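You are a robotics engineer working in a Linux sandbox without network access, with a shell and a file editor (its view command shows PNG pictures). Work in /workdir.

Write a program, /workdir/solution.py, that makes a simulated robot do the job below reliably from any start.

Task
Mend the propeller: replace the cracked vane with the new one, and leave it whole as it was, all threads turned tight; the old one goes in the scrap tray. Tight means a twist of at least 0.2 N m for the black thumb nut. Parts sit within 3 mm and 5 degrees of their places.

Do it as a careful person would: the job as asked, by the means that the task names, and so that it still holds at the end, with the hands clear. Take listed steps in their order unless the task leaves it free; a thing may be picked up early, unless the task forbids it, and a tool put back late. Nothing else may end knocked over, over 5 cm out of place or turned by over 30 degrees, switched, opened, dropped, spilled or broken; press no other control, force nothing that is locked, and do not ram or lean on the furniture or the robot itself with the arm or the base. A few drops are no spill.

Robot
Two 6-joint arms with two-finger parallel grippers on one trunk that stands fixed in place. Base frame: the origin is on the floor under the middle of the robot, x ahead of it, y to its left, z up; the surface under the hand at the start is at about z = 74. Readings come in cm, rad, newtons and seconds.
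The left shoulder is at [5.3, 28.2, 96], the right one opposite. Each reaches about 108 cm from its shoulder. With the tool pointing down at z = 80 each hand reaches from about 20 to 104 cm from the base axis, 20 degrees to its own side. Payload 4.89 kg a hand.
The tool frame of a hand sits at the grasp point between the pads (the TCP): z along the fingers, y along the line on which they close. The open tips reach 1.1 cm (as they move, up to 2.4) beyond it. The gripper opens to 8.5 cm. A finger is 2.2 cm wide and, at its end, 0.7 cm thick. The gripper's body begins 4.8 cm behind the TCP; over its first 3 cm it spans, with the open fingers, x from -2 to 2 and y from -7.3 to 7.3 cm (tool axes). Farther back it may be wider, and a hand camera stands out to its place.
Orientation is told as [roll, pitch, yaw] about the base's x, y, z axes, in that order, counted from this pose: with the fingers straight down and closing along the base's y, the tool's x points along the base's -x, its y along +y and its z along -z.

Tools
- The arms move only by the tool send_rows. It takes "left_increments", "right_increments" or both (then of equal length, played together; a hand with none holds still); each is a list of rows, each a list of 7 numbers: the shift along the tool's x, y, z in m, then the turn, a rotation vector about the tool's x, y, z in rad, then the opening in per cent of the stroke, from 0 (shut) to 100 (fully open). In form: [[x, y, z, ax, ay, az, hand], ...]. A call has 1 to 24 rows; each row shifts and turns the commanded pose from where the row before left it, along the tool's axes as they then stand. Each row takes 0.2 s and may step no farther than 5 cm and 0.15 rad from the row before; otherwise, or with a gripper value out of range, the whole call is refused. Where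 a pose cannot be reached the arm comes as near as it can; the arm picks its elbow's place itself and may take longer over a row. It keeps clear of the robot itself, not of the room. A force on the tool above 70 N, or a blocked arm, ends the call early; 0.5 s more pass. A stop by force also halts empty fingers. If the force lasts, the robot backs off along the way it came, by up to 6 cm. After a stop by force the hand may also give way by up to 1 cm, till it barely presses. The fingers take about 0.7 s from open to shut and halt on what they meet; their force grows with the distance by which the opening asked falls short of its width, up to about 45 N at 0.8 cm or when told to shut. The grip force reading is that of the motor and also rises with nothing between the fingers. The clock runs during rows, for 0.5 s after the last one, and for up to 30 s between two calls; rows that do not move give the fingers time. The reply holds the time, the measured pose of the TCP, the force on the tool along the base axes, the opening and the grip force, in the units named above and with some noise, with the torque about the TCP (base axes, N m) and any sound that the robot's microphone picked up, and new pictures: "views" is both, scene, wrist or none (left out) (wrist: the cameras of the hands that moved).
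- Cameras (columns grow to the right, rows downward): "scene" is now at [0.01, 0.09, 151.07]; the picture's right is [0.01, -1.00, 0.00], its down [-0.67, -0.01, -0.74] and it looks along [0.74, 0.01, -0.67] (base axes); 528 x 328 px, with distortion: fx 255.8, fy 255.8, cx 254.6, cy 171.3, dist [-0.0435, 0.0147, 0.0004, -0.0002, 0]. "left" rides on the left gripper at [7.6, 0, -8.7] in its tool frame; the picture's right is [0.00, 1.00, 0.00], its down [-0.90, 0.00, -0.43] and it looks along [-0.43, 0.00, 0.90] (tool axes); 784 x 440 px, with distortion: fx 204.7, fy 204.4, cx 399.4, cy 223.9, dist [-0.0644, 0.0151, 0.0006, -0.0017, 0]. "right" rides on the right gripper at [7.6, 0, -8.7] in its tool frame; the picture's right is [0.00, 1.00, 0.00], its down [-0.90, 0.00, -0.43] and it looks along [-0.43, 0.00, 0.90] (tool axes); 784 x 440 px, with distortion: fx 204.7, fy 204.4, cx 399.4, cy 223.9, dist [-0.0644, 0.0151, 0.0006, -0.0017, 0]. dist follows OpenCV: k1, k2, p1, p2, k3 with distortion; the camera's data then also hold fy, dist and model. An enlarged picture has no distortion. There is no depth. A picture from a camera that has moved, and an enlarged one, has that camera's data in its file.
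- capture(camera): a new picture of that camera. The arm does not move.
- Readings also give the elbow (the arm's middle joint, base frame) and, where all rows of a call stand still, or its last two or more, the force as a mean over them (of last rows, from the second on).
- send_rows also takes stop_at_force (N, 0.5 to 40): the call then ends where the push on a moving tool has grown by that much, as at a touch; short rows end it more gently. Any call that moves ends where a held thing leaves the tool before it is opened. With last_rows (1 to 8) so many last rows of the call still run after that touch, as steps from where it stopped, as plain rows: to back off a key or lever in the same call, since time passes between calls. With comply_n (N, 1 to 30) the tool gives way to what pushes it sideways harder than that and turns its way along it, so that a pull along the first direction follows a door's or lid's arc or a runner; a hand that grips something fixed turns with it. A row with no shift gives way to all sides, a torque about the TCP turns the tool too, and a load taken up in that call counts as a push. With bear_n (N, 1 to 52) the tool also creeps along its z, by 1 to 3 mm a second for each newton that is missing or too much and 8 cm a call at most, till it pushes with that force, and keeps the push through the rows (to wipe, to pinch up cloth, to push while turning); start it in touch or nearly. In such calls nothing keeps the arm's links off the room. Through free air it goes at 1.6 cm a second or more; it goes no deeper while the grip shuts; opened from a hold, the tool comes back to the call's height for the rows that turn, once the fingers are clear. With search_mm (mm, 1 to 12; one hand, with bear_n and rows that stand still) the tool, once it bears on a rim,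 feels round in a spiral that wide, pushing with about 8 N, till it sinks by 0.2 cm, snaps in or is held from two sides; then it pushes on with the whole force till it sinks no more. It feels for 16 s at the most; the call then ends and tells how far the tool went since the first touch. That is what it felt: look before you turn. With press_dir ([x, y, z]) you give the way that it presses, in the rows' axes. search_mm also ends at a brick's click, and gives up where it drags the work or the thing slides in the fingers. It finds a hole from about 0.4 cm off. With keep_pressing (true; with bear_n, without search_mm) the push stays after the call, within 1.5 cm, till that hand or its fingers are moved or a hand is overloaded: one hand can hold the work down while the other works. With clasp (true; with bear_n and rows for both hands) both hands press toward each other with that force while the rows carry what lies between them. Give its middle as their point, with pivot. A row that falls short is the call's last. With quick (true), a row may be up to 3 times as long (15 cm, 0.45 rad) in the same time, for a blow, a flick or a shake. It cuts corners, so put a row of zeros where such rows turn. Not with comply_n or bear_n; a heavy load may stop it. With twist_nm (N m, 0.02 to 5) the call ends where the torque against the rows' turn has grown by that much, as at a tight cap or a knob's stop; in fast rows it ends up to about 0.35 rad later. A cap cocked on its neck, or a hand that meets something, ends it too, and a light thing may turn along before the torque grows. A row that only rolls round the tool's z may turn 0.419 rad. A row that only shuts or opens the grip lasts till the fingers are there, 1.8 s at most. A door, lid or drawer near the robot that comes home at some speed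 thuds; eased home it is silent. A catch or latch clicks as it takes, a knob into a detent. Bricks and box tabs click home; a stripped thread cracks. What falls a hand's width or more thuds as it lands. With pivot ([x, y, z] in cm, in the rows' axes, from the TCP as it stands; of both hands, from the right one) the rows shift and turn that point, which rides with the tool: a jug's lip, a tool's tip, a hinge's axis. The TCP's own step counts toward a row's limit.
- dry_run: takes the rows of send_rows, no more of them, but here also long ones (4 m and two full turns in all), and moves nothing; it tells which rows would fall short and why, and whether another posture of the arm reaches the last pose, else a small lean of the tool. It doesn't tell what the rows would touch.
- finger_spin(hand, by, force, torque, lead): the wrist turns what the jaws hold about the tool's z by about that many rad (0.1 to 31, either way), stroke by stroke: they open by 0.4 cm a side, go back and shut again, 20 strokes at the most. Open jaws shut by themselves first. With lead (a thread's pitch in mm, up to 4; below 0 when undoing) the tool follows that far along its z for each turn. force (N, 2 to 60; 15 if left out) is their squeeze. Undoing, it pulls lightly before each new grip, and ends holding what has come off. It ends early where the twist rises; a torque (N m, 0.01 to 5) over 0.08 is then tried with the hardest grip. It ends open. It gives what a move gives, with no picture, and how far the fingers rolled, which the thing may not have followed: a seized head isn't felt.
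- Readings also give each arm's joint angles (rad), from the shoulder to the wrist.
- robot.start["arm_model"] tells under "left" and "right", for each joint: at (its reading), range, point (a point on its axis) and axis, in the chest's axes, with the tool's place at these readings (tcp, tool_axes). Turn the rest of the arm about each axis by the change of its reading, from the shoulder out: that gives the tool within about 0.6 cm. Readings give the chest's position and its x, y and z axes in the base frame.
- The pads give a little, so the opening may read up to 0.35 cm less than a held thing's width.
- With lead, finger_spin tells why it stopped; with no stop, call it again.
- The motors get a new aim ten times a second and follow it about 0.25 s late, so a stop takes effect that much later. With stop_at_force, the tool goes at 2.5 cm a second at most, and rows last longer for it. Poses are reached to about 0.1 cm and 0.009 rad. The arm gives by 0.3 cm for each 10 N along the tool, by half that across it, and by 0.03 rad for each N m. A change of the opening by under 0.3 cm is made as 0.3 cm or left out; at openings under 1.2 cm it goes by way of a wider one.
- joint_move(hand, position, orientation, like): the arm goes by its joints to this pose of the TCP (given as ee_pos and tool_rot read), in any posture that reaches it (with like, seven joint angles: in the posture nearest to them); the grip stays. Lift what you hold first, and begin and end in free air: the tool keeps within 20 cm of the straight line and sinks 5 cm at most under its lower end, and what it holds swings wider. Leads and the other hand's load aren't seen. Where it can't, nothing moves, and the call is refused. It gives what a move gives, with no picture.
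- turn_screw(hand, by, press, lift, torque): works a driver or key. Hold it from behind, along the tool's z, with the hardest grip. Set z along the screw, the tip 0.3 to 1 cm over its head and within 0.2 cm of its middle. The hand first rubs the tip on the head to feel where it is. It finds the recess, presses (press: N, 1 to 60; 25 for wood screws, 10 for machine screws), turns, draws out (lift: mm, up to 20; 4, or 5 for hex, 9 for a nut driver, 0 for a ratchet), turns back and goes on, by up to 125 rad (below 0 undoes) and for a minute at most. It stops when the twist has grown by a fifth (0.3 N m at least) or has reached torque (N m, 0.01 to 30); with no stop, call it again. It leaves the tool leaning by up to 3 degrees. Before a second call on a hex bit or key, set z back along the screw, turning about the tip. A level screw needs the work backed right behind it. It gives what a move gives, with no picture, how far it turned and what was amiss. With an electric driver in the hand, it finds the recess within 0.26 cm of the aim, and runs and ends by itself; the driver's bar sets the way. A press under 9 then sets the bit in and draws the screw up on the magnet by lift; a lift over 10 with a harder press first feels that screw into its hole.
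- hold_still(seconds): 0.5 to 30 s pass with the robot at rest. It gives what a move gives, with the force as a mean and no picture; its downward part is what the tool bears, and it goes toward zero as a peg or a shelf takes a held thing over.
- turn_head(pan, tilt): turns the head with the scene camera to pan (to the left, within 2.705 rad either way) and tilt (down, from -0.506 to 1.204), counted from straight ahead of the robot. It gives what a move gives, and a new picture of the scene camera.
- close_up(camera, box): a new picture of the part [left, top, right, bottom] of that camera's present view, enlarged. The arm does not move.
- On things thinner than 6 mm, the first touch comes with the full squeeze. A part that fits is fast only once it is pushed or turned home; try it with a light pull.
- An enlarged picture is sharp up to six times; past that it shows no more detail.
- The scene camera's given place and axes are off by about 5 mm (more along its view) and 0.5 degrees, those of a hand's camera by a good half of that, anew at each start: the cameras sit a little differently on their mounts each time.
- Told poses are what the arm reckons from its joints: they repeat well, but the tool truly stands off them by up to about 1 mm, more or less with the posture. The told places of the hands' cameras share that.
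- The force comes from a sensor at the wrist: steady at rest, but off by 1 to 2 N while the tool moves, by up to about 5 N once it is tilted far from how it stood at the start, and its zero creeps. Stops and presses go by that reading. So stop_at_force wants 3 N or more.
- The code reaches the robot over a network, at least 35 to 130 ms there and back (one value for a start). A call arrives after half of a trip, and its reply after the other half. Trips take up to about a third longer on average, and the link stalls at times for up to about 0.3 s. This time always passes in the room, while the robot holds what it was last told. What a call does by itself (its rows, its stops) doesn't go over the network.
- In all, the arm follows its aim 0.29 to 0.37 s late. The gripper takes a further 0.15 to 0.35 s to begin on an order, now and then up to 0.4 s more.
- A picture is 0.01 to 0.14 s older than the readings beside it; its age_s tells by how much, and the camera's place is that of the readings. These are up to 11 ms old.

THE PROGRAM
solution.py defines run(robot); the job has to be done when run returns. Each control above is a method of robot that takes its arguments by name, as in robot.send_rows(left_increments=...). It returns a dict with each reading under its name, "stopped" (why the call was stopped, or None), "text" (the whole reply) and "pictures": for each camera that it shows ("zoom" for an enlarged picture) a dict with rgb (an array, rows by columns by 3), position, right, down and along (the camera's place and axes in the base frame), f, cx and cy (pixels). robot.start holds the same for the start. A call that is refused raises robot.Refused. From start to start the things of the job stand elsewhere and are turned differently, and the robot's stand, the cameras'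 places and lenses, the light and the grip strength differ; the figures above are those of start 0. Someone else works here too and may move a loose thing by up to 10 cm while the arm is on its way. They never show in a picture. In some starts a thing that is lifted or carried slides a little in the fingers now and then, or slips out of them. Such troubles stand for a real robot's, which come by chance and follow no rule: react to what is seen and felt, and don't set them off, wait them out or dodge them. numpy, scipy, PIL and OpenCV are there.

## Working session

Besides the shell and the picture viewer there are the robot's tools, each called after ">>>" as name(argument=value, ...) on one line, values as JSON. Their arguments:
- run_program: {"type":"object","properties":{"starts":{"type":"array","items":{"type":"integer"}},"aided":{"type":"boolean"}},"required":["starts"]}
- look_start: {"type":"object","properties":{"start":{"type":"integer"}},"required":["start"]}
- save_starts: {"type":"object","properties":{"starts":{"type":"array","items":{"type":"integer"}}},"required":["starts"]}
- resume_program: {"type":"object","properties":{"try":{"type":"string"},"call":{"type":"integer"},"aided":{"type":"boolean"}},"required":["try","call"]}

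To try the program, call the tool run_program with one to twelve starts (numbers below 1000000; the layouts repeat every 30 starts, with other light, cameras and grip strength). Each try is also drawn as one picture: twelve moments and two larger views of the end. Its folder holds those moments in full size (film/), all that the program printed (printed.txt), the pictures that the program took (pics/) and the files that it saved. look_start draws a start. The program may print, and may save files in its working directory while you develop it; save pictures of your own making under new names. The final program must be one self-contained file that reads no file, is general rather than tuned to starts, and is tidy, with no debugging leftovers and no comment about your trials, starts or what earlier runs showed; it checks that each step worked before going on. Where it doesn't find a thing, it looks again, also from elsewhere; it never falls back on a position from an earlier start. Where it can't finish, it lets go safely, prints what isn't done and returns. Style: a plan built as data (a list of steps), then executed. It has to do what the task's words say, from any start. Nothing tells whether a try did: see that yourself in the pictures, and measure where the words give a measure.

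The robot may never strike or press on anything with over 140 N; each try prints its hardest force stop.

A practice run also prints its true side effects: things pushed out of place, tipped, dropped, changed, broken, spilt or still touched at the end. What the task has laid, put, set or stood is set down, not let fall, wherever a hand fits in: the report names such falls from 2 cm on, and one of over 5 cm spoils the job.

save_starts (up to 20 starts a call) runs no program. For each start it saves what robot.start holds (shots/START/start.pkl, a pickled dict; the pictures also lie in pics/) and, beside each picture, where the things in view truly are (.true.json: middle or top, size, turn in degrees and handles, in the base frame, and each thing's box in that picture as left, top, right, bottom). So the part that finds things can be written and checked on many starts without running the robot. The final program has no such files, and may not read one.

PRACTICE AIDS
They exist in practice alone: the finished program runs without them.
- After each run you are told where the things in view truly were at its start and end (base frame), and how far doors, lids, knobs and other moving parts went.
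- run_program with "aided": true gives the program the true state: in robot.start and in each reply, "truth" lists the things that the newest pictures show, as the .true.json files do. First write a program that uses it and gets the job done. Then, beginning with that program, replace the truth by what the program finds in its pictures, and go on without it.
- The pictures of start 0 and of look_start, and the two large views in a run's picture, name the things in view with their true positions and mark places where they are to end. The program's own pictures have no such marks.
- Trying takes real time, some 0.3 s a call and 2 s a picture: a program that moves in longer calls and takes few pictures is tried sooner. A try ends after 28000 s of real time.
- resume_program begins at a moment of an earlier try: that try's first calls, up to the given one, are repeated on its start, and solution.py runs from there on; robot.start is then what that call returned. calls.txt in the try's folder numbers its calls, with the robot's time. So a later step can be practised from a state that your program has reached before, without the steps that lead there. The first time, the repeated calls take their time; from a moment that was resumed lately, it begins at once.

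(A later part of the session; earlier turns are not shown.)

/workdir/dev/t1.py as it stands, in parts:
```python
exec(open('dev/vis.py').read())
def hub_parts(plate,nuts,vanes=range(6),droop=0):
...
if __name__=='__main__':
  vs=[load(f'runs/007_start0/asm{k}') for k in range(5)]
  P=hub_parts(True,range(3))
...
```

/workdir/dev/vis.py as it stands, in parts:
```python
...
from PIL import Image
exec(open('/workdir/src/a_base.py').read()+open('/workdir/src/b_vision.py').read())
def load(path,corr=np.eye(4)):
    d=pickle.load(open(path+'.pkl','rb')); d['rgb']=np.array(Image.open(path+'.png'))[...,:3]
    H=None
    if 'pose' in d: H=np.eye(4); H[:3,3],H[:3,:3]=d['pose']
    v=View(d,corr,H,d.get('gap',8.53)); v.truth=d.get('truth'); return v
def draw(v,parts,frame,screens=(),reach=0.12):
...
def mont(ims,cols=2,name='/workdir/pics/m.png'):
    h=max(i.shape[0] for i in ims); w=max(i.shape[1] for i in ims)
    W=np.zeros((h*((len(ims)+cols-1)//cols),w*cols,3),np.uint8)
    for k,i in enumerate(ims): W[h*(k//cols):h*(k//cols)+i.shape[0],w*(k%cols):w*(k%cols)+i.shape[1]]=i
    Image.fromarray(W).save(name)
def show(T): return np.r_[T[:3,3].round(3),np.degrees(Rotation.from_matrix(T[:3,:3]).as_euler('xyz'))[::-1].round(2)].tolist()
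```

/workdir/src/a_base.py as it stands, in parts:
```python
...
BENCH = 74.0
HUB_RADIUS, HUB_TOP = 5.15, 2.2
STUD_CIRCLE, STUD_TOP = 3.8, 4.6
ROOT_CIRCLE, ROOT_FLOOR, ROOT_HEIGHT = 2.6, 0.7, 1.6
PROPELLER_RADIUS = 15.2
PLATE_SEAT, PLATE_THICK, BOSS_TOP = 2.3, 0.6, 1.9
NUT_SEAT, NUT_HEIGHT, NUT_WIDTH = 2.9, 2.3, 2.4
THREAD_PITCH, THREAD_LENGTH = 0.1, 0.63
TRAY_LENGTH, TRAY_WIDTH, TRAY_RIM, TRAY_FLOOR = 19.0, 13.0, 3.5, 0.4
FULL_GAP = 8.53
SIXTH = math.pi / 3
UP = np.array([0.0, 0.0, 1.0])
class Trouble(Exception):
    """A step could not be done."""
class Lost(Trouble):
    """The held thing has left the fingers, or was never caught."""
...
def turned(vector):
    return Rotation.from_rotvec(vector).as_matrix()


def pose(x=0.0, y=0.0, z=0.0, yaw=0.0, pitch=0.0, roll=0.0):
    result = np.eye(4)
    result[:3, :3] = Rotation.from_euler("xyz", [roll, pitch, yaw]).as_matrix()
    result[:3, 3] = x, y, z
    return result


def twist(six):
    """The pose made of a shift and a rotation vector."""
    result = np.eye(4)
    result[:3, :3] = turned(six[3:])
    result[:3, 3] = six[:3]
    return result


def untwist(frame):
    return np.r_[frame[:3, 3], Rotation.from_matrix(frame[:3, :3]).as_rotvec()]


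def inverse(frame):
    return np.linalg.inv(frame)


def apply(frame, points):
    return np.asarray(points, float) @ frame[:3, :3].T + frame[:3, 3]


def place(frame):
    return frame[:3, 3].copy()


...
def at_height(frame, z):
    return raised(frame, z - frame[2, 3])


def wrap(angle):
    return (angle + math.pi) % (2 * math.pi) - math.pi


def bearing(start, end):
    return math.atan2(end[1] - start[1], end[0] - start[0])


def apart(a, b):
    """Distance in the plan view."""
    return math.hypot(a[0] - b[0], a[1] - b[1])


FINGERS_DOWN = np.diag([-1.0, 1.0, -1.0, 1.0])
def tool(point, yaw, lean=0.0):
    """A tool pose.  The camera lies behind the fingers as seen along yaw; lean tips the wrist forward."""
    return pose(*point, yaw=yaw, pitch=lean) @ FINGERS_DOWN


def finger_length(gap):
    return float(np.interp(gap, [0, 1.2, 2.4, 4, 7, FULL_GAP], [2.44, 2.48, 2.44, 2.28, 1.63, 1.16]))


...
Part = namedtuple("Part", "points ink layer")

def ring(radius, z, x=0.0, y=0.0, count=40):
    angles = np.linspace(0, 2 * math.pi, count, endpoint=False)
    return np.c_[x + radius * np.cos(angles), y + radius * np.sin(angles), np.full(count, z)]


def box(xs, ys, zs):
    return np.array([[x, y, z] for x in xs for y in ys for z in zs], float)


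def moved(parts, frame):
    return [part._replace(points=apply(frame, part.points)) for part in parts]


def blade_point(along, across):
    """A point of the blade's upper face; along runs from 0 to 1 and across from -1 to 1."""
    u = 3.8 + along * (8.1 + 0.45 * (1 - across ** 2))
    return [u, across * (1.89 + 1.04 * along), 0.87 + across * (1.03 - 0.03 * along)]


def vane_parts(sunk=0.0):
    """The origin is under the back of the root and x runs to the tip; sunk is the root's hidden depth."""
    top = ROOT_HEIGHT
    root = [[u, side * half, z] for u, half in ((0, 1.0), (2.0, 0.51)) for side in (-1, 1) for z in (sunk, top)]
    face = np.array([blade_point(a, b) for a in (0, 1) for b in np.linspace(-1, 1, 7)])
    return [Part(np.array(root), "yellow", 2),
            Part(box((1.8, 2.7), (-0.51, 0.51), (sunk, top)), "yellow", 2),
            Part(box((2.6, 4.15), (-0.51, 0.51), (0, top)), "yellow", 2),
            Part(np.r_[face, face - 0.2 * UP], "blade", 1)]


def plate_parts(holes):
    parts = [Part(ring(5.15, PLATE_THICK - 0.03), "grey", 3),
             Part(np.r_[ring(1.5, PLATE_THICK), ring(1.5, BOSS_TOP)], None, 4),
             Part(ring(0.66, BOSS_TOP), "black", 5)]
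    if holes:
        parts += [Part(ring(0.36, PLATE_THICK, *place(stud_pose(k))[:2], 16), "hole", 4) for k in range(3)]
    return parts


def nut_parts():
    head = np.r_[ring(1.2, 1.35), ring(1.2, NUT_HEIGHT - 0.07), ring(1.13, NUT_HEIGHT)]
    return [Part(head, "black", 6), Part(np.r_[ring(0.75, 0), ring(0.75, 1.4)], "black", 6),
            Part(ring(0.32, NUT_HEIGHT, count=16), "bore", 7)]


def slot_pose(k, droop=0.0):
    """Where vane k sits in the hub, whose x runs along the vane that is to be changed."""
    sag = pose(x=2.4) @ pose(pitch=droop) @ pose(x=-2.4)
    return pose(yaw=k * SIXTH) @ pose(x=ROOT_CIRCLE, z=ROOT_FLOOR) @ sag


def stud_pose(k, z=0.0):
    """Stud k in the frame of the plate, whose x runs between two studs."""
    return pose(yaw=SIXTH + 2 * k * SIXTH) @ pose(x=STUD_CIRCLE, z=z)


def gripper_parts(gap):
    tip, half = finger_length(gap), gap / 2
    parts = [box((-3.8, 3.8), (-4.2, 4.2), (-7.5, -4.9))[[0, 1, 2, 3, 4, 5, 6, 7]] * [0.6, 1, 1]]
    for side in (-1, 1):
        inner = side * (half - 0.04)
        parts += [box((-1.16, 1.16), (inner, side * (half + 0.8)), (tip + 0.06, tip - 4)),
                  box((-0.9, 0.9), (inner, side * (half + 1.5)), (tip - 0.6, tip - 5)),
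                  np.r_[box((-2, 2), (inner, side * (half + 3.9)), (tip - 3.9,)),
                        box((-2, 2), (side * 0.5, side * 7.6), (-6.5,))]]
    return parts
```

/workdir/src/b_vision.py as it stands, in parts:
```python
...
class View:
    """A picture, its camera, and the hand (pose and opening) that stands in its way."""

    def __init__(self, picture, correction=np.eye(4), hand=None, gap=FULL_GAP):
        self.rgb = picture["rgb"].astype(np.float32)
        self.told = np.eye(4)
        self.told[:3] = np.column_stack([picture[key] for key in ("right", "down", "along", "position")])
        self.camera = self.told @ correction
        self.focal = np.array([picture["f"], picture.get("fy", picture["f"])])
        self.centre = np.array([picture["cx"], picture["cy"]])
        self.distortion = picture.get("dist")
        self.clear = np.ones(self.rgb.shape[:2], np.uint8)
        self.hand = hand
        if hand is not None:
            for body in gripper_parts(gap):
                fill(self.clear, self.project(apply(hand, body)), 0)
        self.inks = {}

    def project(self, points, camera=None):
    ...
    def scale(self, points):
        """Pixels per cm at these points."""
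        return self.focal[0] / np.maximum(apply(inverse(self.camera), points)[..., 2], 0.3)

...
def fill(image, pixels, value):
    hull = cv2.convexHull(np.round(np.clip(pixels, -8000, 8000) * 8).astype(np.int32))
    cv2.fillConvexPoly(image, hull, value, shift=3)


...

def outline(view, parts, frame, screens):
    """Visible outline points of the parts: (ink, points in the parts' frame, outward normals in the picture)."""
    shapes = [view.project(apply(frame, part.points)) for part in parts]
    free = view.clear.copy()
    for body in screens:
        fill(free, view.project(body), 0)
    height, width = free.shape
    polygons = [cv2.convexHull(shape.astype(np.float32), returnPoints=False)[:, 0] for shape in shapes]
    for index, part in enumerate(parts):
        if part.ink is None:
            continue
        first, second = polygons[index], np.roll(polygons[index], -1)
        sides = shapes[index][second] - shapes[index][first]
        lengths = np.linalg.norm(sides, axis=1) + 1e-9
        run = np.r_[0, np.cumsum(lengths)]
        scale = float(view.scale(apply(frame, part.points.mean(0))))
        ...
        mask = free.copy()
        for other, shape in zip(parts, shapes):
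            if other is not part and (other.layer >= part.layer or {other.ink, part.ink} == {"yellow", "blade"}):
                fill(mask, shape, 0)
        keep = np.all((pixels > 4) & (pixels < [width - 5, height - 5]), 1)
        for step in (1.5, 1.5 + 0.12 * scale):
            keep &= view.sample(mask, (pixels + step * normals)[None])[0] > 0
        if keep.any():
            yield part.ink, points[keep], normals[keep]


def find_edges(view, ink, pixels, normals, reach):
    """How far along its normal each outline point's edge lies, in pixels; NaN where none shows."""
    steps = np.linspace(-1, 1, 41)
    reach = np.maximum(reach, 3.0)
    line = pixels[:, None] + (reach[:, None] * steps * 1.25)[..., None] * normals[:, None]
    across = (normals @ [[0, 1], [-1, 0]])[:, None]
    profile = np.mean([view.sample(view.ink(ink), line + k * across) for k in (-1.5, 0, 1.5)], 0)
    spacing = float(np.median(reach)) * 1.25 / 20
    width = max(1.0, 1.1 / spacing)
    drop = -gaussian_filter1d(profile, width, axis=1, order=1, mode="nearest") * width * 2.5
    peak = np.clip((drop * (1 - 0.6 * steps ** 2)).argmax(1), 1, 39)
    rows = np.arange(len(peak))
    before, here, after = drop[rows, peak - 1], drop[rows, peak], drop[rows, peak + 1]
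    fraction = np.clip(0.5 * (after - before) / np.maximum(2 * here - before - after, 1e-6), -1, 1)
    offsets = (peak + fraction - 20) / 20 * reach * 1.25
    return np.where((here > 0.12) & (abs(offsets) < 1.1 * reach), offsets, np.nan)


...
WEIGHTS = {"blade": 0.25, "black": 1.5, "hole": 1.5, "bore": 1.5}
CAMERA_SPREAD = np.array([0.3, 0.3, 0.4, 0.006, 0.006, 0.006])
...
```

View /workdir/pics/m.png

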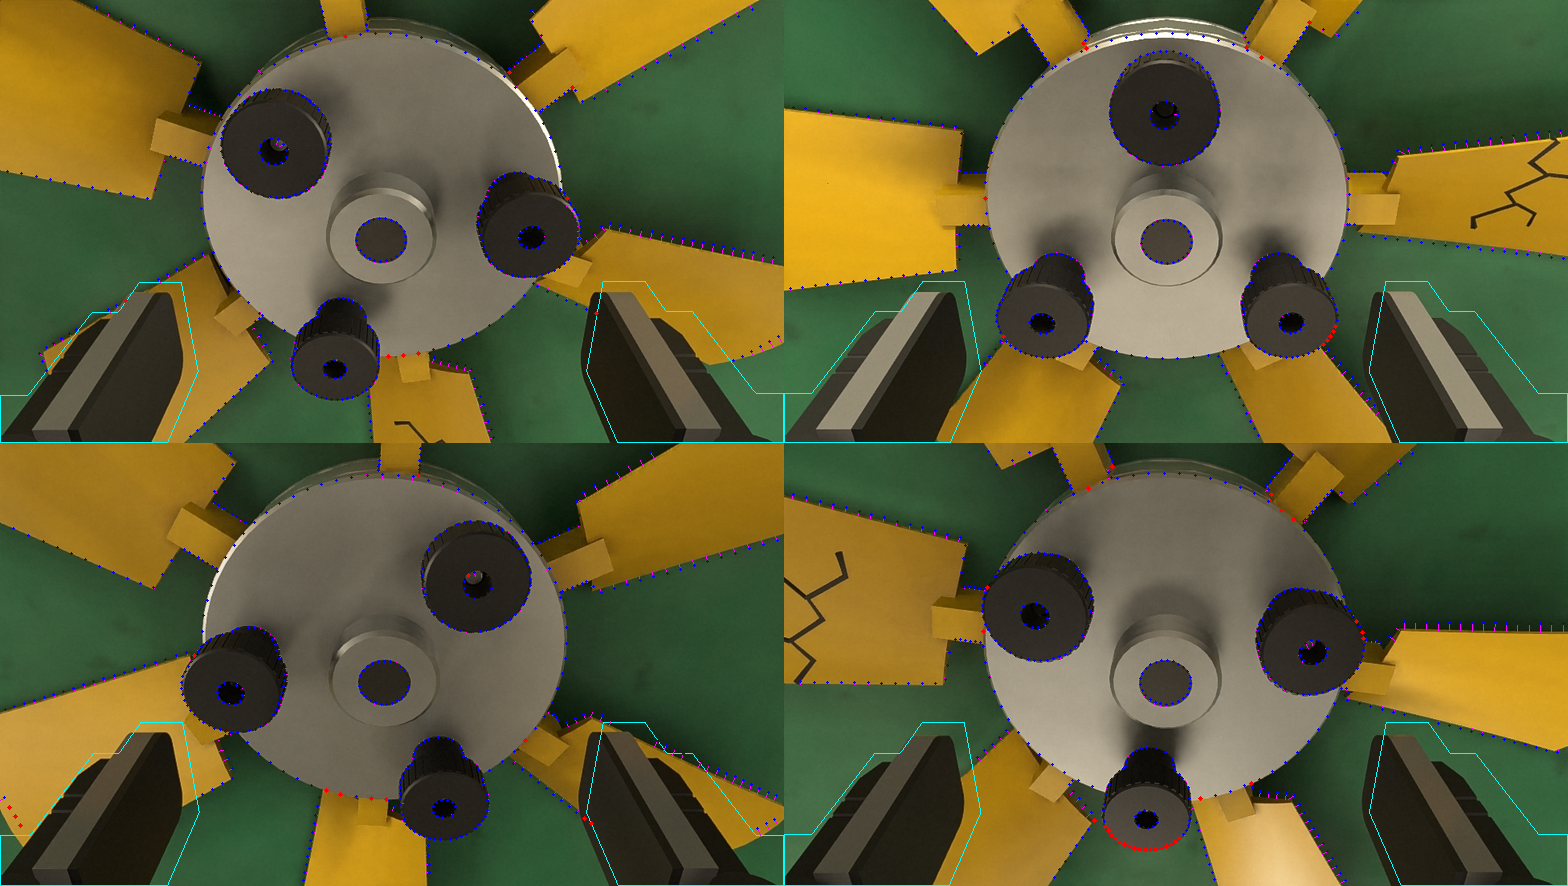

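```bash
cd /workdir; cat > dev/geo.py <<'EOF'
exec(open('dev/vis.py').read())
src=open('src/b_vision.py').read(); src=src[src.index('def outline'):src.index('def find_edges')]
exec(src.replace('def outline','def outline2').replace('yield part.ink, points[keep], normals[keep]','yield part.ink, points[keep], normals[keep], index, first[side][keep], second[side][keep], share[keep]'))
G0=dict(pr=5.15,pz=0.57,dr=0.66,dz=1.9,hr=0.36,nr=1.2,nz0=1.35,ntop=2.3,nsr=0.75,nbr=0.32,rw=1.0,wu=2.0,ww=0.51,ne=4.15,rh=1.6,
 bu0=3.8,bl=8.1,bround=0.45,bw0=1.89,bw1=2.93,bz=0.87,bz1=0.87,bt0=1.03,bt1=1.0,bth=0.2,bsk=0.0,hubr=5.15,hubz=2.15,rc=2.6,sc=3.8,droop=0.05,hdroop=0.07,plz=2.4)
def vane(g,sunk):
    top=g['rh']
    root=[[u,s*h,z] for u,h in ((0,g['rw']),(g['wu'],g['ww'])) for s in (-1,1) for z in (sunk,top)]
    def bp(a,b): return [g['bu0']+a*(g['bl']+g['bround']*(1-b*b)),b*(g['bw0']+a*(g['bw1']-g['bw0'])),g['bz']+a*(g['bz1']-g['bz'])+b*(g['bt0']+a*(g['bt1']-g['bt0']))]
    face=np.array([bp(a,b) for a in (0,1) for b in np.linspace(-1,1,7)])
    d=np.array([0,g['bsk'],-g['bth']])/2
    return [Part(np.array(root),'yellow',2),Part(box((1.8,2.7),(-g['ww'],g['ww']),(sunk,top)),'yellow',2),Part(box((2.6,g['ne']),(-g['ww'],g['ww']),(0,top)),'yellow',2),Part(np.r_[face+d,face-d],'blade',1)]
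def plate(g,holes):
    P=[Part(ring(g['pr'],g['pz']),'grey',3),Part(np.r_[ring(1.5,.6),ring(1.5,1.9)],None,4),Part(ring(g['dr'],g['dz']),'black',5)]
    if holes: P+=[Part(ring(g['hr'],0.6,g['sc']*math.cos(a),g['sc']*math.sin(a),16),'hole',4) for a in np.radians([60,180,300])]
    return P
def nut(g):
    t=g['ntop']; return [Part(np.r_[ring(g['nr'],g['nz0']),ring(g['nr'],t-.07),ring(g['nr']-.07,t)],'black',6),Part(np.r_[ring(g['nsr'],0),ring(g['nsr'],1.4)],'black',6),Part(ring(g['nbr'],t,count=16),'bore',7)]
def hub(g,kind):
    P=[]; dr=0 if kind=='asm' else g['droop']
    for k in range(6): P+=moved(vane(g,1.5),pose(yaw=k*SIXTH)@pose(x=g['rc'],z=0.7)@pose(x=2.4)@pose(pitch=dr)@pose(x=-2.4))
    if kind=='open': P+=[Part(ring(g['hubr'],g['hubz']),'grey',0)]
    else: P+=moved(plate(g,False),pose(z=2.3 if kind=='asm' else g['plz']))
    for k in range(3):
        S=pose(yaw=SIXTH/2+2*k*SIXTH)@pose(x=g['sc'])
        if kind=='asm': P+=moved(nut(g),S@pose(z=2.9))
        else: P+=moved([Part(np.r_[ring(.32,2.2),ring(.32,4.6)],None,6)],S)
    return P
r=math.radians
groups=[([f'007_start0/asm{k}' for k in range(5)],lambda g:hub(g,'asm'),pose(85.8,-5.56,74,r(-124)),[0,1,5]),
 ([f'007_start0/plate{k}' for k in range(3)],lambda g:hub(g,'plate'),pose(84.75,-5.6,74,r(-108.5)),[0,1,5]),
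 ([f'008_start0/hub{k}' for k in range(5)],lambda g:hub(g,'open'),pose(84.77,-5.6,74,r(-108.5)),[0,1,5]),
 ([f'011_start0/v{k}' for k in range(2)],lambda g:hub(g,'open'),pose(84.77,-5.6,74,r(-108.5)),[0,1,5]),
 (['008_start0/pt0'],lambda g:plate(g,True),pose(64,-12,74,r(-108.5-30)),[0,1,5]),
 (['013_start0/n0'],nut,pose(76,-23.97,74),[0,1]),
 ([f'008_start0/nv{k}' for k in range(4)]+[f'008_start0/ns{k}' for k in range(3)],lambda g:moved(vane(g,1.45),pose(pitch=g['hdroop'])),pose(75.12,-35.48,74.85),[0,1,2,3,5])]
V=[[load('runs/'+n) for n in g[0]] for g in groups]
names=list(G0); x=np.r_[[G0[n] for n in names],0.2,0,0,0,0,0,np.zeros(6*len(groups))]; n=len(names); x0=x.copy(); x0[n]=0
sig=np.r_[np.full(n,0.15),CAMERA_SPREAD,np.concatenate([[(1 if i<3 else .1) if i in g[3] else 1e-5 for i in range(6)] for g in groups])]
for k in ('ntop','dz','sc','rh'): sig[names.index(k)]=0.03
def state(x):
    g=dict(zip(names,x[:n])); return g,twist(x[n:n+6]),[G[2]@twist(x[n+6+6*i:n+12+6*i]) for i,G in enumerate(groups)]
for reach in (0.35,0.2,0.12,0.1):
    g,C,F=state(x); marks=[]
    for i,G in enumerate(groups):
        P=G[1](g)
        for v in V[i]:
            v.camera=v.told@C
            for ink,pts,nrm,ix,a,b,sh in outline2(v,P,F[i],()):
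                px=v.project(apply(F[i],pts)); sc=v.scale(apply(F[i],pts)); off=find_edges(v,ink,px,nrm,max(reach,.3 if ink=='blade' else 0)*sc); ok=~np.isnan(off)
                marks.append((i,v,ix,a[ok],b[ok],sh[ok],nrm[ok],(px+off[:,None]*nrm)[ok],sc[ok],ink))
    def res(x,raw=False):
        g,C,F=state(x); PP=[G[1](g) for G in groups]; out=[]
        for i,v,ix,a,b,sh,nrm,tg,sc,ink in marks:
            p=PP[i][ix].points; q=v.project(apply(F[i],p[a]*(1-sh)+p[b]*sh),v.told@C)
            out.append(np.sum((q-tg)*nrm,1)/sc*(1 if raw else WEIGHTS.get(ink,1)/0.03))
        if raw: return out
        e=np.concatenate(out); return np.r_[np.sign(e)*np.sqrt(np.log1p(e*e)),(x-x0)/sig]
    x=least_squares(res,x,x_scale=sig,max_nfev=6).x
g,C,F=state(x); print({k:round(v,3) for k,v in g.items()}); print(x[n:n+6].round(4)); [print(show(f)) for f in F]
e=res(x,True)
for i in range(len(groups)):
    print(i,{ink:np.percentile(np.concatenate([ee for ee,m in zip(e,marks) if m[0]==i and m[-1]==ink]),[10,50,90]).round(3).tolist() for ink in set(m[-1] for m in marks if m[0]==i)})
np.save('dev/C0.npy',C)
mont([draw(V[i][j],groups[i][1](g),F[i]) for i,j in ((2,0),(3,0),(4,0),(5,0),(6,1),(6,0))])
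EOF
time python dev/geo.py
```

```text
{'pr': np.float64(5.186), 'pz': np.float64(0.447), 'dr': np.float64(0.695), 'dz': np.float64(1.86), 'hr': np.float64(0.344), 'nr': np.float64(1.235), 'nz0': np.float64(1.333), 'ntop': np.float64(2.231), 'nsr': np.float64(0.813), 'nbr': np.float64(0.329), 'rw': np.float64(1.0), 'wu': np.float64(2.003), 'ww': np.float64(0.504), 'ne': np.float64(4.137), 'rh': np.float64(1.6), 'bu0': np.float64(3.828), 'bl': np.float64(8.019), 'bround': np.float64(0.698), 'bw0': np.float64(1.799), 'bw1': np.float64(2.887), 'bz': np.float64(0.806), 'bz1': np.float64(0.911), 'bt0': np.float64(1.074), 'bt1': np.float64(1.074), 'bth': np.float64(0.18), 'bsk': np.float64(-0.05), 'hubr': np.float64(5.17), 'hubz': np.float64(2.037), 'rc': np.float64(2.594), 'sc': np.float64(3.782), 'droop': np.float64(0.051), 'hdroop': np.float64(0.053), 'plz': np.float64(2.37)}
[ 0.1709 -0.0129  0.075  -0.0043  0.0049 -0.0048]
[85.796, -5.56, 74.0, -123.74, -0.0, 0.0]
[84.789, -5.604, 74.0, -108.61, -0.0, 0.0]
[84.806, -5.627, 74.0, -107.76, -0.0, 0.0]
[84.788, -5.619, 74.0, -107.58, 0.0, -0.0]
[64.082, -11.947, 74.0, -139.35, -0.0, 0.0]
[76.004, -23.995, 74.0, -0.0, -0.0, -0.0]
[75.138, -35.545, 74.837, 0.61, 0.01, -2.6]
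0 {'yellow': [-0.017, -0.0, 0.016], 'black': [-0.014, 0.0, 0.018], 'blade': [-0.018, 0.023, 0.097], 'bore': [-0.013, 0.0, 0.018], 'grey': [-0.017, 0.0, 0.031]}
1 {'black': [-0.009, -0.001, 0.01], 'yellow': [-0.032, 0.001, 0.038], 'grey': [-0.018, -0.004, 0.048], 'blade': [-0.071, 0.021, 0.1]}
2 {'yellow': [-0.043, 0.0, 0.056], 'grey': [-0.026, 0.001, 0.029], 'blade': [-0.101, -0.038, 0.074]}
3 {'yellow': [-0.023, 0.003, 0.029], 'grey': [-0.024, -0.004, 0.087], 'blade': [-0.12, -0.028, 0.074]}
4 {'black': [-0.006, -0.0, 0.015], 'hole': [-0.013, -0.001, 0.014], 'grey': [-0.009, 0.003, 0.092]}
5 {'bore': [-0.013, -0.005, 0.002], 'black': [-0.006, -0.001, 0.025]}
6 {'yellow': [-0.074, -0.001, 0.03], 'blade': [-0.107, -0.006, 0.08]}
real	1m4.088s
user	1m8.060s
sys	0m0.695s
```

View /workdir/pics/m.png

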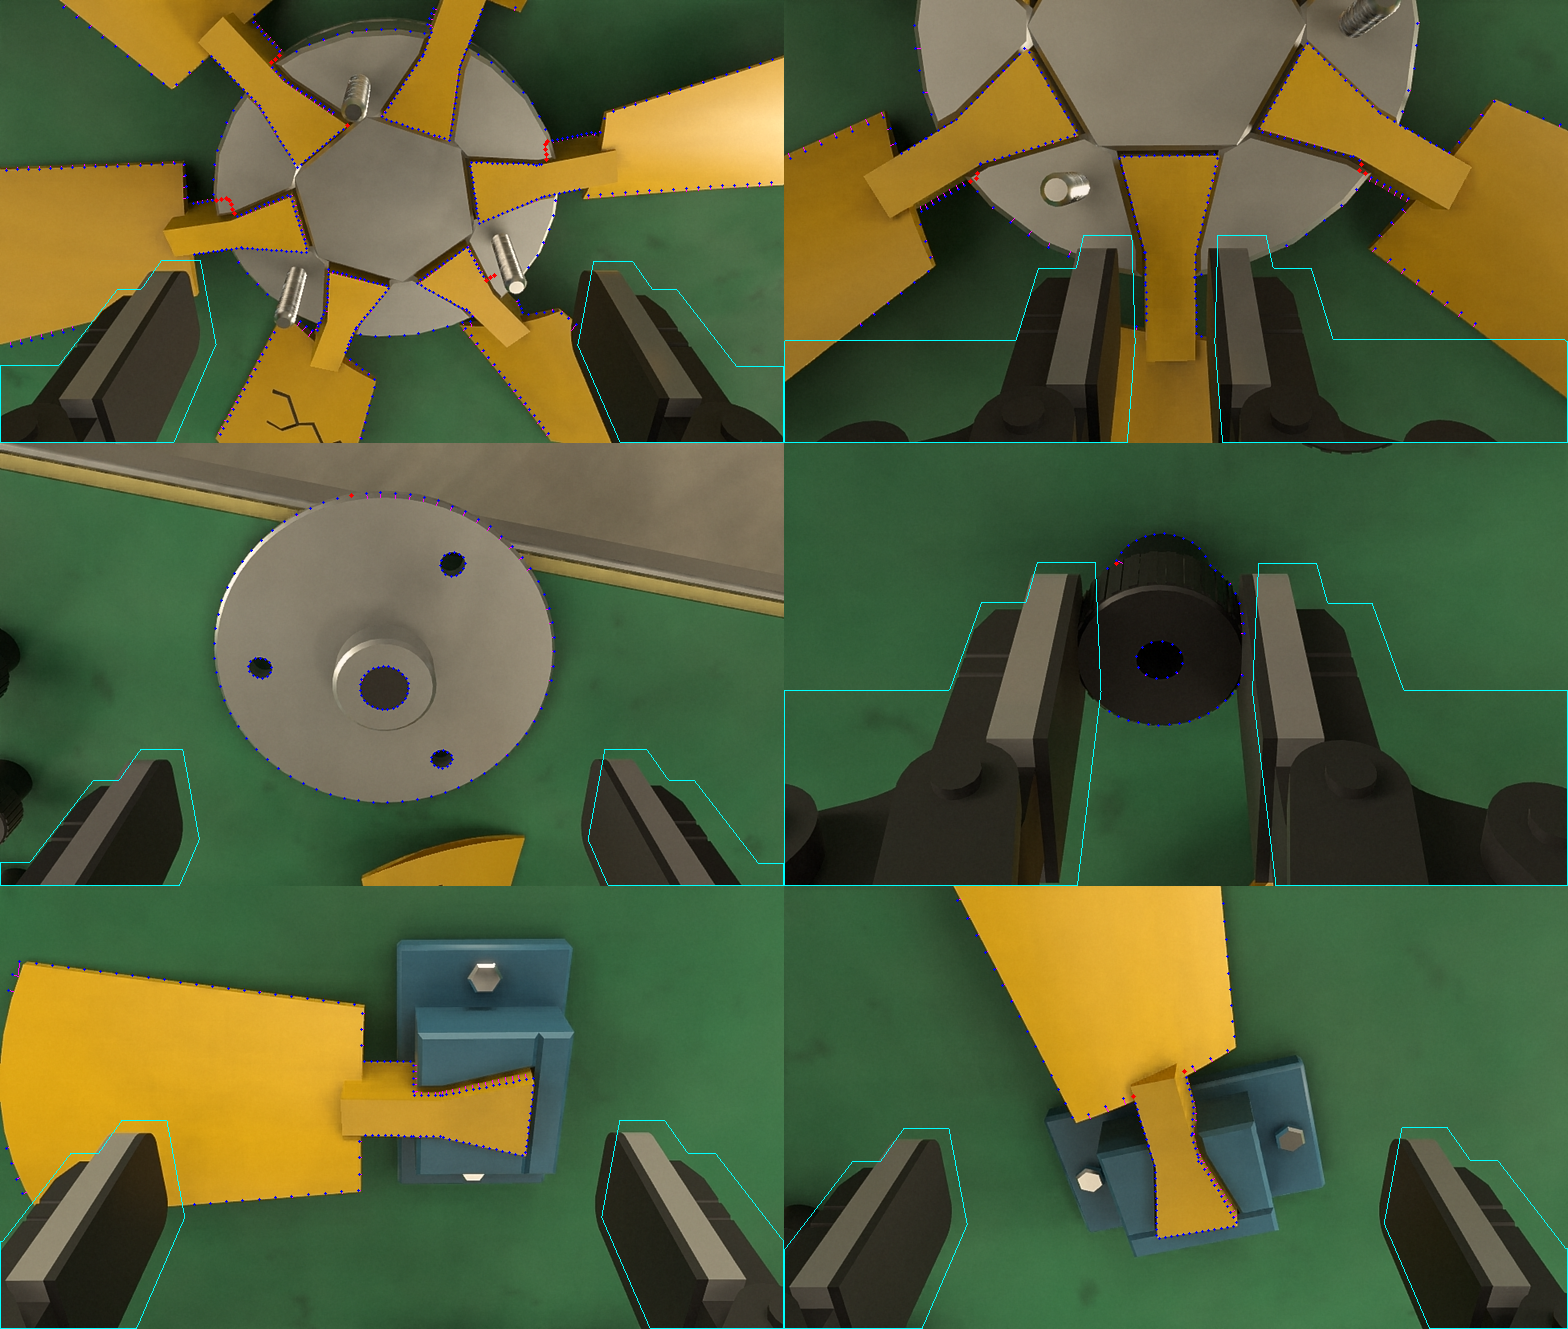

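```bash
cd /workdir; python - <<'EOF'
import re
s=open('src/a_base.py').read()
s=s.replace("HUB_RADIUS, HUB_TOP = 5.15, 2.2","HUB_RADIUS, HUB_TOP = 5.18, 2.2")
s=s.replace("PLATE_SEAT, PLATE_THICK, BOSS_TOP = 2.3, 0.6, 1.9","PLATE_SEAT, PLATE_THICK, BOSS_TOP, BOSS_WIDTH = 2.3, 0.55, 1.86, 2.98")
s=s.replace("NUT_SEAT, NUT_HEIGHT, NUT_WIDTH = 2.9, 2.3, 2.4","NUT_SEAT, NUT_HEIGHT, NUT_WIDTH = 2.89, 2.24, 2.44")
s=s.replace("ROOT_CIRCLE, ROOT_FLOOR, ROOT_HEIGHT = 2.6, 0.7, 1.6","ROOT_CIRCLE, ROOT_FLOOR, ROOT_HEIGHT, NECK_WIDTH = 2.6, 0.7, 1.6, 1.0")
a=s.index('def blade_point'); b=s.index('def slot_pose')
s=s[:a]+'''def blade_point(along, across):
    """A point of the blade's upper face; along runs from 0 to 1 and across from -1 to 1."""
    u = 3.82 + along * (8.0 + 0.65 * (1 - across ** 2))
    return [u, across * (1.8 + 1.09 * along), 0.9 + 0.05 * along + 1.07 * across]


def vane_parts(sunk=0.0):
    """The origin is under the back of the root and x runs to the tip; sunk is the root's hidden depth."""
    top, half = ROOT_HEIGHT, NECK_WIDTH / 2
    root = [[u, side * width, z] for u, width in ((0, 1.0), (2.0, half)) for side in (-1, 1) for z in (sunk, top)]
    face = np.array([blade_point(a, b) for a in (0, 1) for b in np.linspace(-1, 1, 7)])
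    return [Part(np.array(root), "yellow", 2),
            Part(box((1.8, 2.9), (-half, half), (sunk, top)), "yellow", 2),
            Part(box((2.8, 4.14), (-half, half), (0, top)), "yellow", 2),
            Part(np.r_[face, face - 0.18 * UP], "blade", 1)]


def plate_parts(holes):
    """The origin is under the middle and x runs to the first hole."""
    parts = [Part(ring(HUB_RADIUS, PLATE_THICK - 0.1), "grey", 3),
             Part(np.r_[ring(1.5, PLATE_THICK), ring(1.5, BOSS_TOP)], None, 4),
             Part(ring(0.695, BOSS_TOP), "black", 5)]
    if holes:
        parts += [Part(apply(stud_pose(k), ring(0.345, PLATE_THICK, 16)), "hole", 4) for k in range(3)]
    return parts


def nut_parts():
    head = np.r_[ring(1.23, 1.33), ring(1.23, NUT_HEIGHT - 0.07), ring(1.16, NUT_HEIGHT)]
    return [Part(head, "black", 6), Part(np.r_[ring(0.81, 0), ring(0.81, 1.4)], "black", 6),
            Part(ring(0.33, NUT_HEIGHT, 16), "bore", 7)]


def tray_parts():
    return [Part(box((-TRAY_WIDTH / 2, TRAY_WIDTH / 2), (-TRAY_LENGTH / 2, TRAY_LENGTH / 2), (0, TRAY_RIM)), "red", 0)]


'''+s[b:]
s=s.replace('''def ring(radius, z, x=0.0, y=0.0, count=40):''','def ring(radius, z, count=40):').replace("np.c_[x + radius * np.cos(angles), y + radius * np.sin(angles)","np.c_[radius * np.cos(angles), radius * np.sin(angles)")
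a=s.index('def slot_pose')
s=s[:a]+'''def slot_pose(k, droop=0.0):
    """Where vane k sits in the hub, whose x runs along the vane that is to be changed."""
    sag = pose(x=2.4) @ pose(pitch=droop) @ pose(x=-2.4)
    return pose(yaw=k * SIXTH) @ pose(x=ROOT_CIRCLE, z=ROOT_FLOOR) @ sag


def stud_pose(k, z=0.0):
    return pose(yaw=2 * k * SIXTH) @ pose(x=STUD_CIRCLE, z=z)


def hand_bodies(gap):
    """Convex bodies that cover a gripper, in its tool frame."""
    tip, half = finger_length(gap), gap / 2
    bodies = [box((-2.3, 2.3), (-4.2, 4.2), (-7.5, -4.9))]
    for side in (-1, 1):
        inner = side * (half - 0.04)
        bodies += [box((-1.14, 1.14), (inner, side * (half + 0.8)), (tip + 0.04, tip - 4)),
                   box((-0.9, 0.9), (inner, side * (half + 1.4)), (tip - 0.6, tip - 5)),
                   np.r_[box((-2, 2), (inner, side * (half + 3.0)), (tip - 3.9,)),
                         box((-2, 2), (side * 0.5, side * 7.6), (-6.5,))]]
    return bodies
'''
open('src/a_base.py','w').write(s)
s=open('src/b_vision.py').read()
s=s.replace('''"""A picture, its camera, and the hand (pose and opening) that stands in its way."""

    def __init__(self, picture, correction=np.eye(4), hand=None, gap=FULL_GAP):''','''"""A picture, its camera, and the bodies that stand in its way."""

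    def __init__(self, picture, correction=np.eye(4), screens=()):''')
s=s.replace('''        self.hand = hand
        if hand is not None:
            for body in gripper_parts(gap):
                fill(self.clear, self.project(apply(hand, body)), 0)
''','''        for body in screens:
            if apply(inverse(self.camera), body)[:, 2].min() > 1:
                fill(self.clear, self.project(body), 0)
''')
open('src/b_vision.py','w').write(s)
s=open('dev/vis.py').read()
s=s.replace("v=View(d,corr,H,d.get('gap',8.53))","v=View(d,corr,[] if H is None else [apply(H,b) for b in hand_bodies(d.get('gap',8.53))]); v.hand=H")
open('dev/vis.py','w').write(s)
EOF
grep -h -o "stopped[^\n]*" -r runs/*/printed.txt | cut -c1-150 | sed 's/row [0-9]*//' | sort | uniq -c | sort -rn | head -20; grep -h "STOP" -r runs/*/printed.txt | sed 's/row [0-9]*//' | sort | uniq -c; python - <<'EOF'
import json,glob
d=json.load(open(glob.glob('/workdir/shots/1/pics/*scene*.true.json')[0])); 
for t in (d if isinstance(d,list) else d.get('things')):
    if 'tray' in t['name']: print(t)
EOF
```

```text
     68 stopped i
      3 stopped: it has come off its thread a
      1 stopped', 'text', 'clock', 'left_ee_pos', 'left_tool_rot', 'left_ft_force', 'left_mea
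      1 STOP stopped in  (left hand): the force on the tool changed by as much as was asked; the commanded pose now lies on the row's line, as far along as the tool got
      1 STOP stopped in  (right hand): it sank and bears again, or is held from two sides; the commanded pose is now the measured one
     23 STOP stopped in  (right hand): the force on the tool changed by as much as was asked; the commanded pose now lies on the row's line, as far along as the tool got
      3 STOP stopped in  (right hand): the held thing left the tool; the commanded pose is now the measured one
      2 STOP stopped in  (right hand): the torque grew by the amount asked; the commanded pose is now the measured one
{'name': 'scrap tray', 'top': [80.1, 26.8, 74.4], 'size': [12.0, 18.0], 'yaw': -61.0}
{'name': 'scrap tray', 'centre': [80.1, 26.8, 75.7], 'size': [13.0, 19.0, 3.5], 'yaw': -61.0, 'tilt': 0, 'foot_top_z': [74.0, 77.5], 'box': [156, 151, 201, 191]}
```

```bash
cd /workdir; python - <<'EOF'
s=open('src/a_base.py').read()
s=s.replace('''    return [Part(box((-TRAY_WIDTH / 2, TRAY_WIDTH / 2), (-TRAY_LENGTH / 2, TRAY_LENGTH / 2), (0, TRAY_RIM)), "red", 0)]''','''    return [Part(box((-0.5, 0.5), (-0.5, 0.5), (0, 1)) * [TRAY_LENGTH, TRAY_WIDTH, TRAY_RIM], "red", 0)]''')
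open('src/a_base.py','w').write(s)
EOF
cat > src/c_arm.py <<'EOF'


# ------------------------------------------------------------------------ arms

ROW_TURN, ROW_ROLL, CALL_ROWS = 0.145, 0.415, 24
JOINTS = [0, 1, 3, 4, 5, 6]
ELBOW_BEND = 0.28


class Body:
    """The robot, its newest readings and its two arms."""

    def __init__(self, robot):
        self.robot = robot
        self.readings = dict(robot.start)
        self.left, self.right = Arm(self, "left"), Arm(self, "right")

    def call(self, control, **arguments):
        try:
            reply = getattr(self.robot, control)(**arguments)
        except self.robot.Refused as refusal:
            raise Trouble(f"{control} was refused: {refusal}") from refusal
        self.readings.update(reply)
        return reply

    def screens(self):
        return [apply(arm.pose, body) for arm in (self.left, self.right) for body in hand_bodies(arm.gap)]

    def other(self, arm):
        return self.left if arm is self.right else self.right


class Arm:
    def __init__(self, body, side):
        self.body, self.side = body, side
        start = body.robot.start
        model = start["arm_model"][side]
        chest = np.eye(4)
        chest[:3] = np.column_stack([*start["chest axes"], start["chest position"]])
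        self.rest_angles = np.array(model["at"])[JOINTS]
        self.limits = np.array(model["range"])[JOINTS]
        self.axes = np.array(model["axis"])[JOINTS] @ chest[:3, :3].T
        self.pivots = apply(chest, np.array(model["point"])[JOINTS])
        self.shoulder = self.pivots[0]
        self.rest = self.pose
        self.lens = View(start["pictures"][side])
        self.mount = inverse(self.rest) @ self.lens.told
        self.correction, self.calibrated = np.eye(4), False
        self.asked_gap, self.held_width = FULL_GAP, None

    def reading(self, name):
        return np.array(self.body.readings[f"{self.side}_{name}"], float)

    @property
    def pose(self):
        return pose(*self.reading("ee_pos"), *self.reading("tool_rot")[::-1]) @ FINGERS_DOWN

    @property
    def gap(self):
        return float(self.reading("finger_gap"))

    @property
    def yaw(self):
        return tool_yaw(self.pose)

    def azimuth(self, point):
        """The tool's yaw over this point with the last joint in the middle of its range."""
        offset = apart(self.pivots[0], self.pivots[-1]) ** 2 - self.radial(self.pivots[-1]) ** 2
        sideways = math.asin(min(1.0, math.sqrt(offset) / max(apart(self.shoulder, point), 1.0)))
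        return bearing(self.shoulder, point) + math.copysign(sideways, self.shoulder[1])

    def radial(self, point):
        outward = np.cross(self.axes[1], UP)
        return float((point - self.shoulder) @ outward / np.linalg.norm(outward))

    # .................................................................... reach

    def forward(self, angles):
        chain, columns = np.eye(4), []
        for axis, pivot, change in zip(self.axes, self.pivots, angles - self.rest_angles):
            columns.append((chain[:3, :3] @ axis, apply(chain, pivot)))
            joint = np.eye(4)
            joint[:3, :3] = cv2.Rodrigues(axis * change)[0]
            joint[:3, 3] = pivot - joint[:3, :3] @ pivot
            chain = chain @ joint
        tip = chain @ self.rest
        axes, pivots = map(np.array, zip(*columns))
        return tip, np.c_[np.cross(axes, tip[:3, 3] - pivots) / 30, axes].T

    def solve(self, target):
        """Joint angles for the pose in the arm's usual posture, and what is left of the way there."""
        angles = self.rest_angles.copy()
        swing = self.azimuth(place(target)) - self.azimuth(place(self.rest))
        angles[0] += swing * self.axes[0][2]
        angles[5] += wrap(tool_yaw(target) - tool_yaw(self.rest) - swing) * self.axes[5][2]
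        for _ in range(40):
            tip, jacobian = self.forward(angles)
            miss = np.r_[(target[:3, 3] - tip[:3, 3]) / 30, cv2.Rodrigues(target[:3, :3] @ tip[:3, :3].T)[0][:, 0]]
            if np.linalg.norm(miss) < 1e-3:
                break
            step = np.linalg.solve(jacobian.T @ jacobian + 1e-3 * np.eye(6), jacobian.T @ miss)
            angles += step * min(1.0, 0.4 / abs(step).max())
            angles[2] = max(angles[2], 0.1)
        angles[5] = wrap(angles[5])
        return angles, float(np.linalg.norm(miss))

    def reaches(self, *targets, spare=0.05):
        for target in targets:
            if apart(self.shoulder, place(target) - 24 * target[:3, 2]) > 96:
                return False
            angles, miss = self.solve(target)
            if miss > 2e-3 or angles[2] < ELBOW_BEND:
                return False
            if np.any(angles < self.limits[:, 0] + spare) or np.any(angles > self.limits[:, 1] - spare):
                return False
        return True

    # ................................................................... moving

    def send(self, rows, **options):
        """Play rows of [shift in cm, turn] at the opening last asked; tell why they stopped, if they did."""
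        opening = 100 * min(self.asked_gap, FULL_GAP) / FULL_GAP
        rows = [[*map(float, np.array(row[:3]) / 100), *map(float, row[3:]), opening] for row in rows]
        stopped = None
        for first in range(0, len(rows), CALL_ROWS):
            reply = self.body.call("send_rows", **{f"{self.side}_increments": rows[first:first + CALL_ROWS]},
                                   **options)
            stopped = reply["stopped"]
            if stopped:
                break
        if self.held_width:
            if stopped and "left the tool" in stopped:
                self.body.call("hold_still", seconds=1.0)
            if self.gap < 0.6 * self.held_width:
                self.held_width = None
                raise Lost("it slipped out of the fingers")
        return stopped

    def rows_between(self, start, end, step, wrist):
        """Rows along a straight line, turning the way that the last joint allows."""
        first, last = tool_yaw(start), tool_yaw(end)
        turn = wrap(last - first)
        angles = self.solve(end)[0]
        joint_turn = (angles[0] - wrist[0]) * self.axes[0][2] + (angles[5] - wrist[1]) * self.axes[5][2]
        turn += 2 * math.pi * round((joint_turn - turn) / (2 * math.pi))
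        lean = turned(-first * UP) @ start[:3, :3]
        change = Rotation.from_matrix(lean.T @ turned(-last * UP) @ end[:3, :3]).as_rotvec()
        shift = place(end) - place(start)
        count = max(1, math.ceil(max(np.linalg.norm(shift) / step, (abs(turn) + np.linalg.norm(change)) / ROW_TURN)))
        rows, before = [], start
        for share in np.arange(1, count + 1) / count:
            after = np.eye(4)
            after[:3, :3] = turned((first + share * turn) * UP) @ lean @ turned(share * change)
            after[:3, 3] = place(start) + share * shift
            rows.append(untwist(inverse(before) @ after))
            before = after
        return rows, angles[[0, 5]]

    def rows_through(self, targets, step):
        rows, start, wrist = [], self.pose, self.reading("joint angles")[[0, 6]]
        for target in targets:
            leg, wrist = self.rows_between(start, target, step, wrist)
            rows, start = rows + leg, target
        return rows

    def miss(self, target):
        return float(np.linalg.norm(place(target) - place(self.pose)))

    def move(self, *targets, step=4.0, gap=None):
        """Go through free air."""
        if gap is not None:
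            self.asked_gap, self.held_width = gap, None
        stopped = self.send(self.rows_through(targets, step) + [np.zeros(6)])
        if stopped and "left the tool" not in stopped:
            raise Trouble(f"the {self.side} arm was {stopped}")
        if self.miss(targets[-1]) > 0.4:
            self.send(self.rows_through(targets[-1:], step) + [np.zeros(6)])
        if self.miss(targets[-1]) > 1.0:
            raise Trouble(f"the {self.side} arm does not reach {np.round(place(targets[-1]))}")

    def settle(self, target, within, tries=5):
        """Close in on the pose, as far as the plan view goes."""
        for _ in range(tries):
            if apart(place(target), place(self.pose)) < within and self.miss(target) < within + 0.12:
                return
            self.send(self.rows_through([target], 1.0) + [np.zeros(6)])

    def feel(self, target, force=4.0, step=0.1):
        """Go slowly until something is touched; tell whether it was."""
        return bool(self.send(self.rows_through([target], step), stop_at_force=force))

    def lift(self, z, step=1.5):
        if self.pose[2, 3] < z:
            self.move(at_height(self.pose, z), step=step)

    def roll(self, angle, rise=0.0, pace=ROW_ROLL, **options):
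        """Turn the upright tool about itself; a positive angle is clockwise from above."""
        count = math.ceil(abs(angle) / pace)
        return self.send([[0, 0, -rise / count, 0, 0, angle / count]] * count, **options)

    def open(self, gap):
        self.asked_gap, self.held_width = gap, None
        self.send([np.zeros(6)] * 2)

    def grip(self, width, slack=0.25):
        self.asked_gap = 0.0
        self.send([np.zeros(6)] * 2)
        if self.reading("finger_force") < 15 or self.gap > width + slack:
            self.body.call("hold_still", seconds=0.7)
        if abs(self.gap - width) > slack:
            raise Lost(f"the fingers shut to {self.gap:.1f} cm instead of {width:.1f}")
        self.held_width = width

    def load(self):
        """The downward pull on the tool at rest, N."""
        self.body.call("hold_still", seconds=0.6)
        return -float(self.reading("mean force")[2])

    # .................................................................. looking

    def view(self):
        picture = self.body.call("capture", camera=self.side)["pictures"][self.side]
        return View(picture, self.correction, self.body.screens())

    def look(self, point, radius):
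        """An enlarged picture of what lies within radius of the point."""
        camera = self.pose @ self.mount
        height, width = self.lens.clear.shape
        depth = max(apply(inverse(camera), point)[2], 1.0)
        half = np.clip(self.lens.focal[0] * radius / depth, height / 12, height / 2) * np.array([width / height, 1])
        middle = np.clip(self.lens.project(point, camera), half, [width, height] - half)
        corners = [int(round(value)) for value in (*(middle - half), *(middle + half))]
        picture = self.body.call("close_up", camera=self.side, box=corners)["pictures"]["zoom"]
        return View(picture, self.correction, self.body.screens())


def tool_yaw(frame):
    return math.atan2(-frame[0, 1], frame[1, 1])
EOF
cat > dev/t2.py <<'EOF'
exec(open('dev/vis.py').read()); exec(open('src/c_arm.py').read())
class Rb: pass
r=Rb(); r.start=pickle.load(open('shots/0/start.pkl','rb'))
B=Body(r)
print(B.right.mount.round(3), B.right.azimuth([81.21,-4.34]),B.left.azimuth([81.21,4.34]),B.right.axes.round(2),B.left.axes.round(2))
t=time.time(); print(B.right.solve(tool([81.21,-4.34,81.39],-0.33)),time.time()-t)
for d in (88,90,91,91.5,92): print(d,B.right.solve(tool([6+d*.9,-42+d*.436,83],0)),B.left.reaches(tool([6+d*.9,42-d*.436,83],0)))
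print(B.left.solve(tool([76.9,4.86,76],-0.946,-0.6)))
print(np.round(B.right.rows_through([tool([80,-6,82],3.2,0.44)],4),3)[[0,-1]])
EOF
python dev/t2.py
```

```text
[[-0.000e+00 -9.030e-01 -4.290e-01  7.633e+00]
 [ 1.000e+00  0.000e+00 -0.000e+00 -2.000e-02]
 [ 1.000e-03 -4.290e-01  9.030e-01 -8.585e+00]
 [ 0.000e+00  0.000e+00  0.000e+00  1.000e+00]] 0.30413491828694766 -0.3043845246889955 [[ 0.    0.    1.  ]
 [-0.11  0.99  0.  ]
 [-0.11  0.99  0.  ]
 [ 0.11 -0.99  0.  ]
 [-0.99 -0.11 -0.  ]
 [ 0.    0.   -1.  ]] [[ 0.    0.   -1.  ]
 [ 0.05  1.    0.  ]
 [ 0.05  1.    0.  ]
 [-0.05 -1.    0.  ]
 [ 1.   -0.05  0.  ]
 [-0.   -0.    1.  ]]
(array([0.30402732, 1.01187224, 0.89537558, 1.90685312, 1.5699165 ,
       0.63419701]), 7.655692446456943e-05) 0.003370046615600586
88 (array([0.29815202, 1.12853203, 0.6212844 , 1.74916567, 1.57009752,
       0.29832192]), 2.1612871482636353e-05) True
90 (array([0.30157243, 1.22201365, 0.43347594, 1.65491564, 1.57008582,
       0.30174234]), 0.00022396528953466733) True
91 (array([0.30323214, 1.28885497, 0.2976148 , 1.58585674, 1.57008968,
       0.30340205]), 8.373224982887786e-05) True
91.5 (array([0.30403321, 1.33577828, 0.20156631, 1.53688145, 1.57006937,
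       0.30420318]), 0.0004320434753352671) False
92 (array([0.30478782, 1.4128104 , 0.1       , 1.45448812, 1.56999339,
       0.30496112]), 0.11811542321608048) False
(array([ 0.19472715,  0.90591535,  1.56521207,  2.93500406,  1.17501778,
       -0.6560857 ]), 1.813166517729868e-06)
[[-7.420e-01  6.350e-01  1.032e+00  1.000e-03  1.700e-02 -1.230e-01]
 [ 2.170e-01 -6.810e-01  1.228e+00  5.100e-02  1.700e-02 -1.120e-01]]
```

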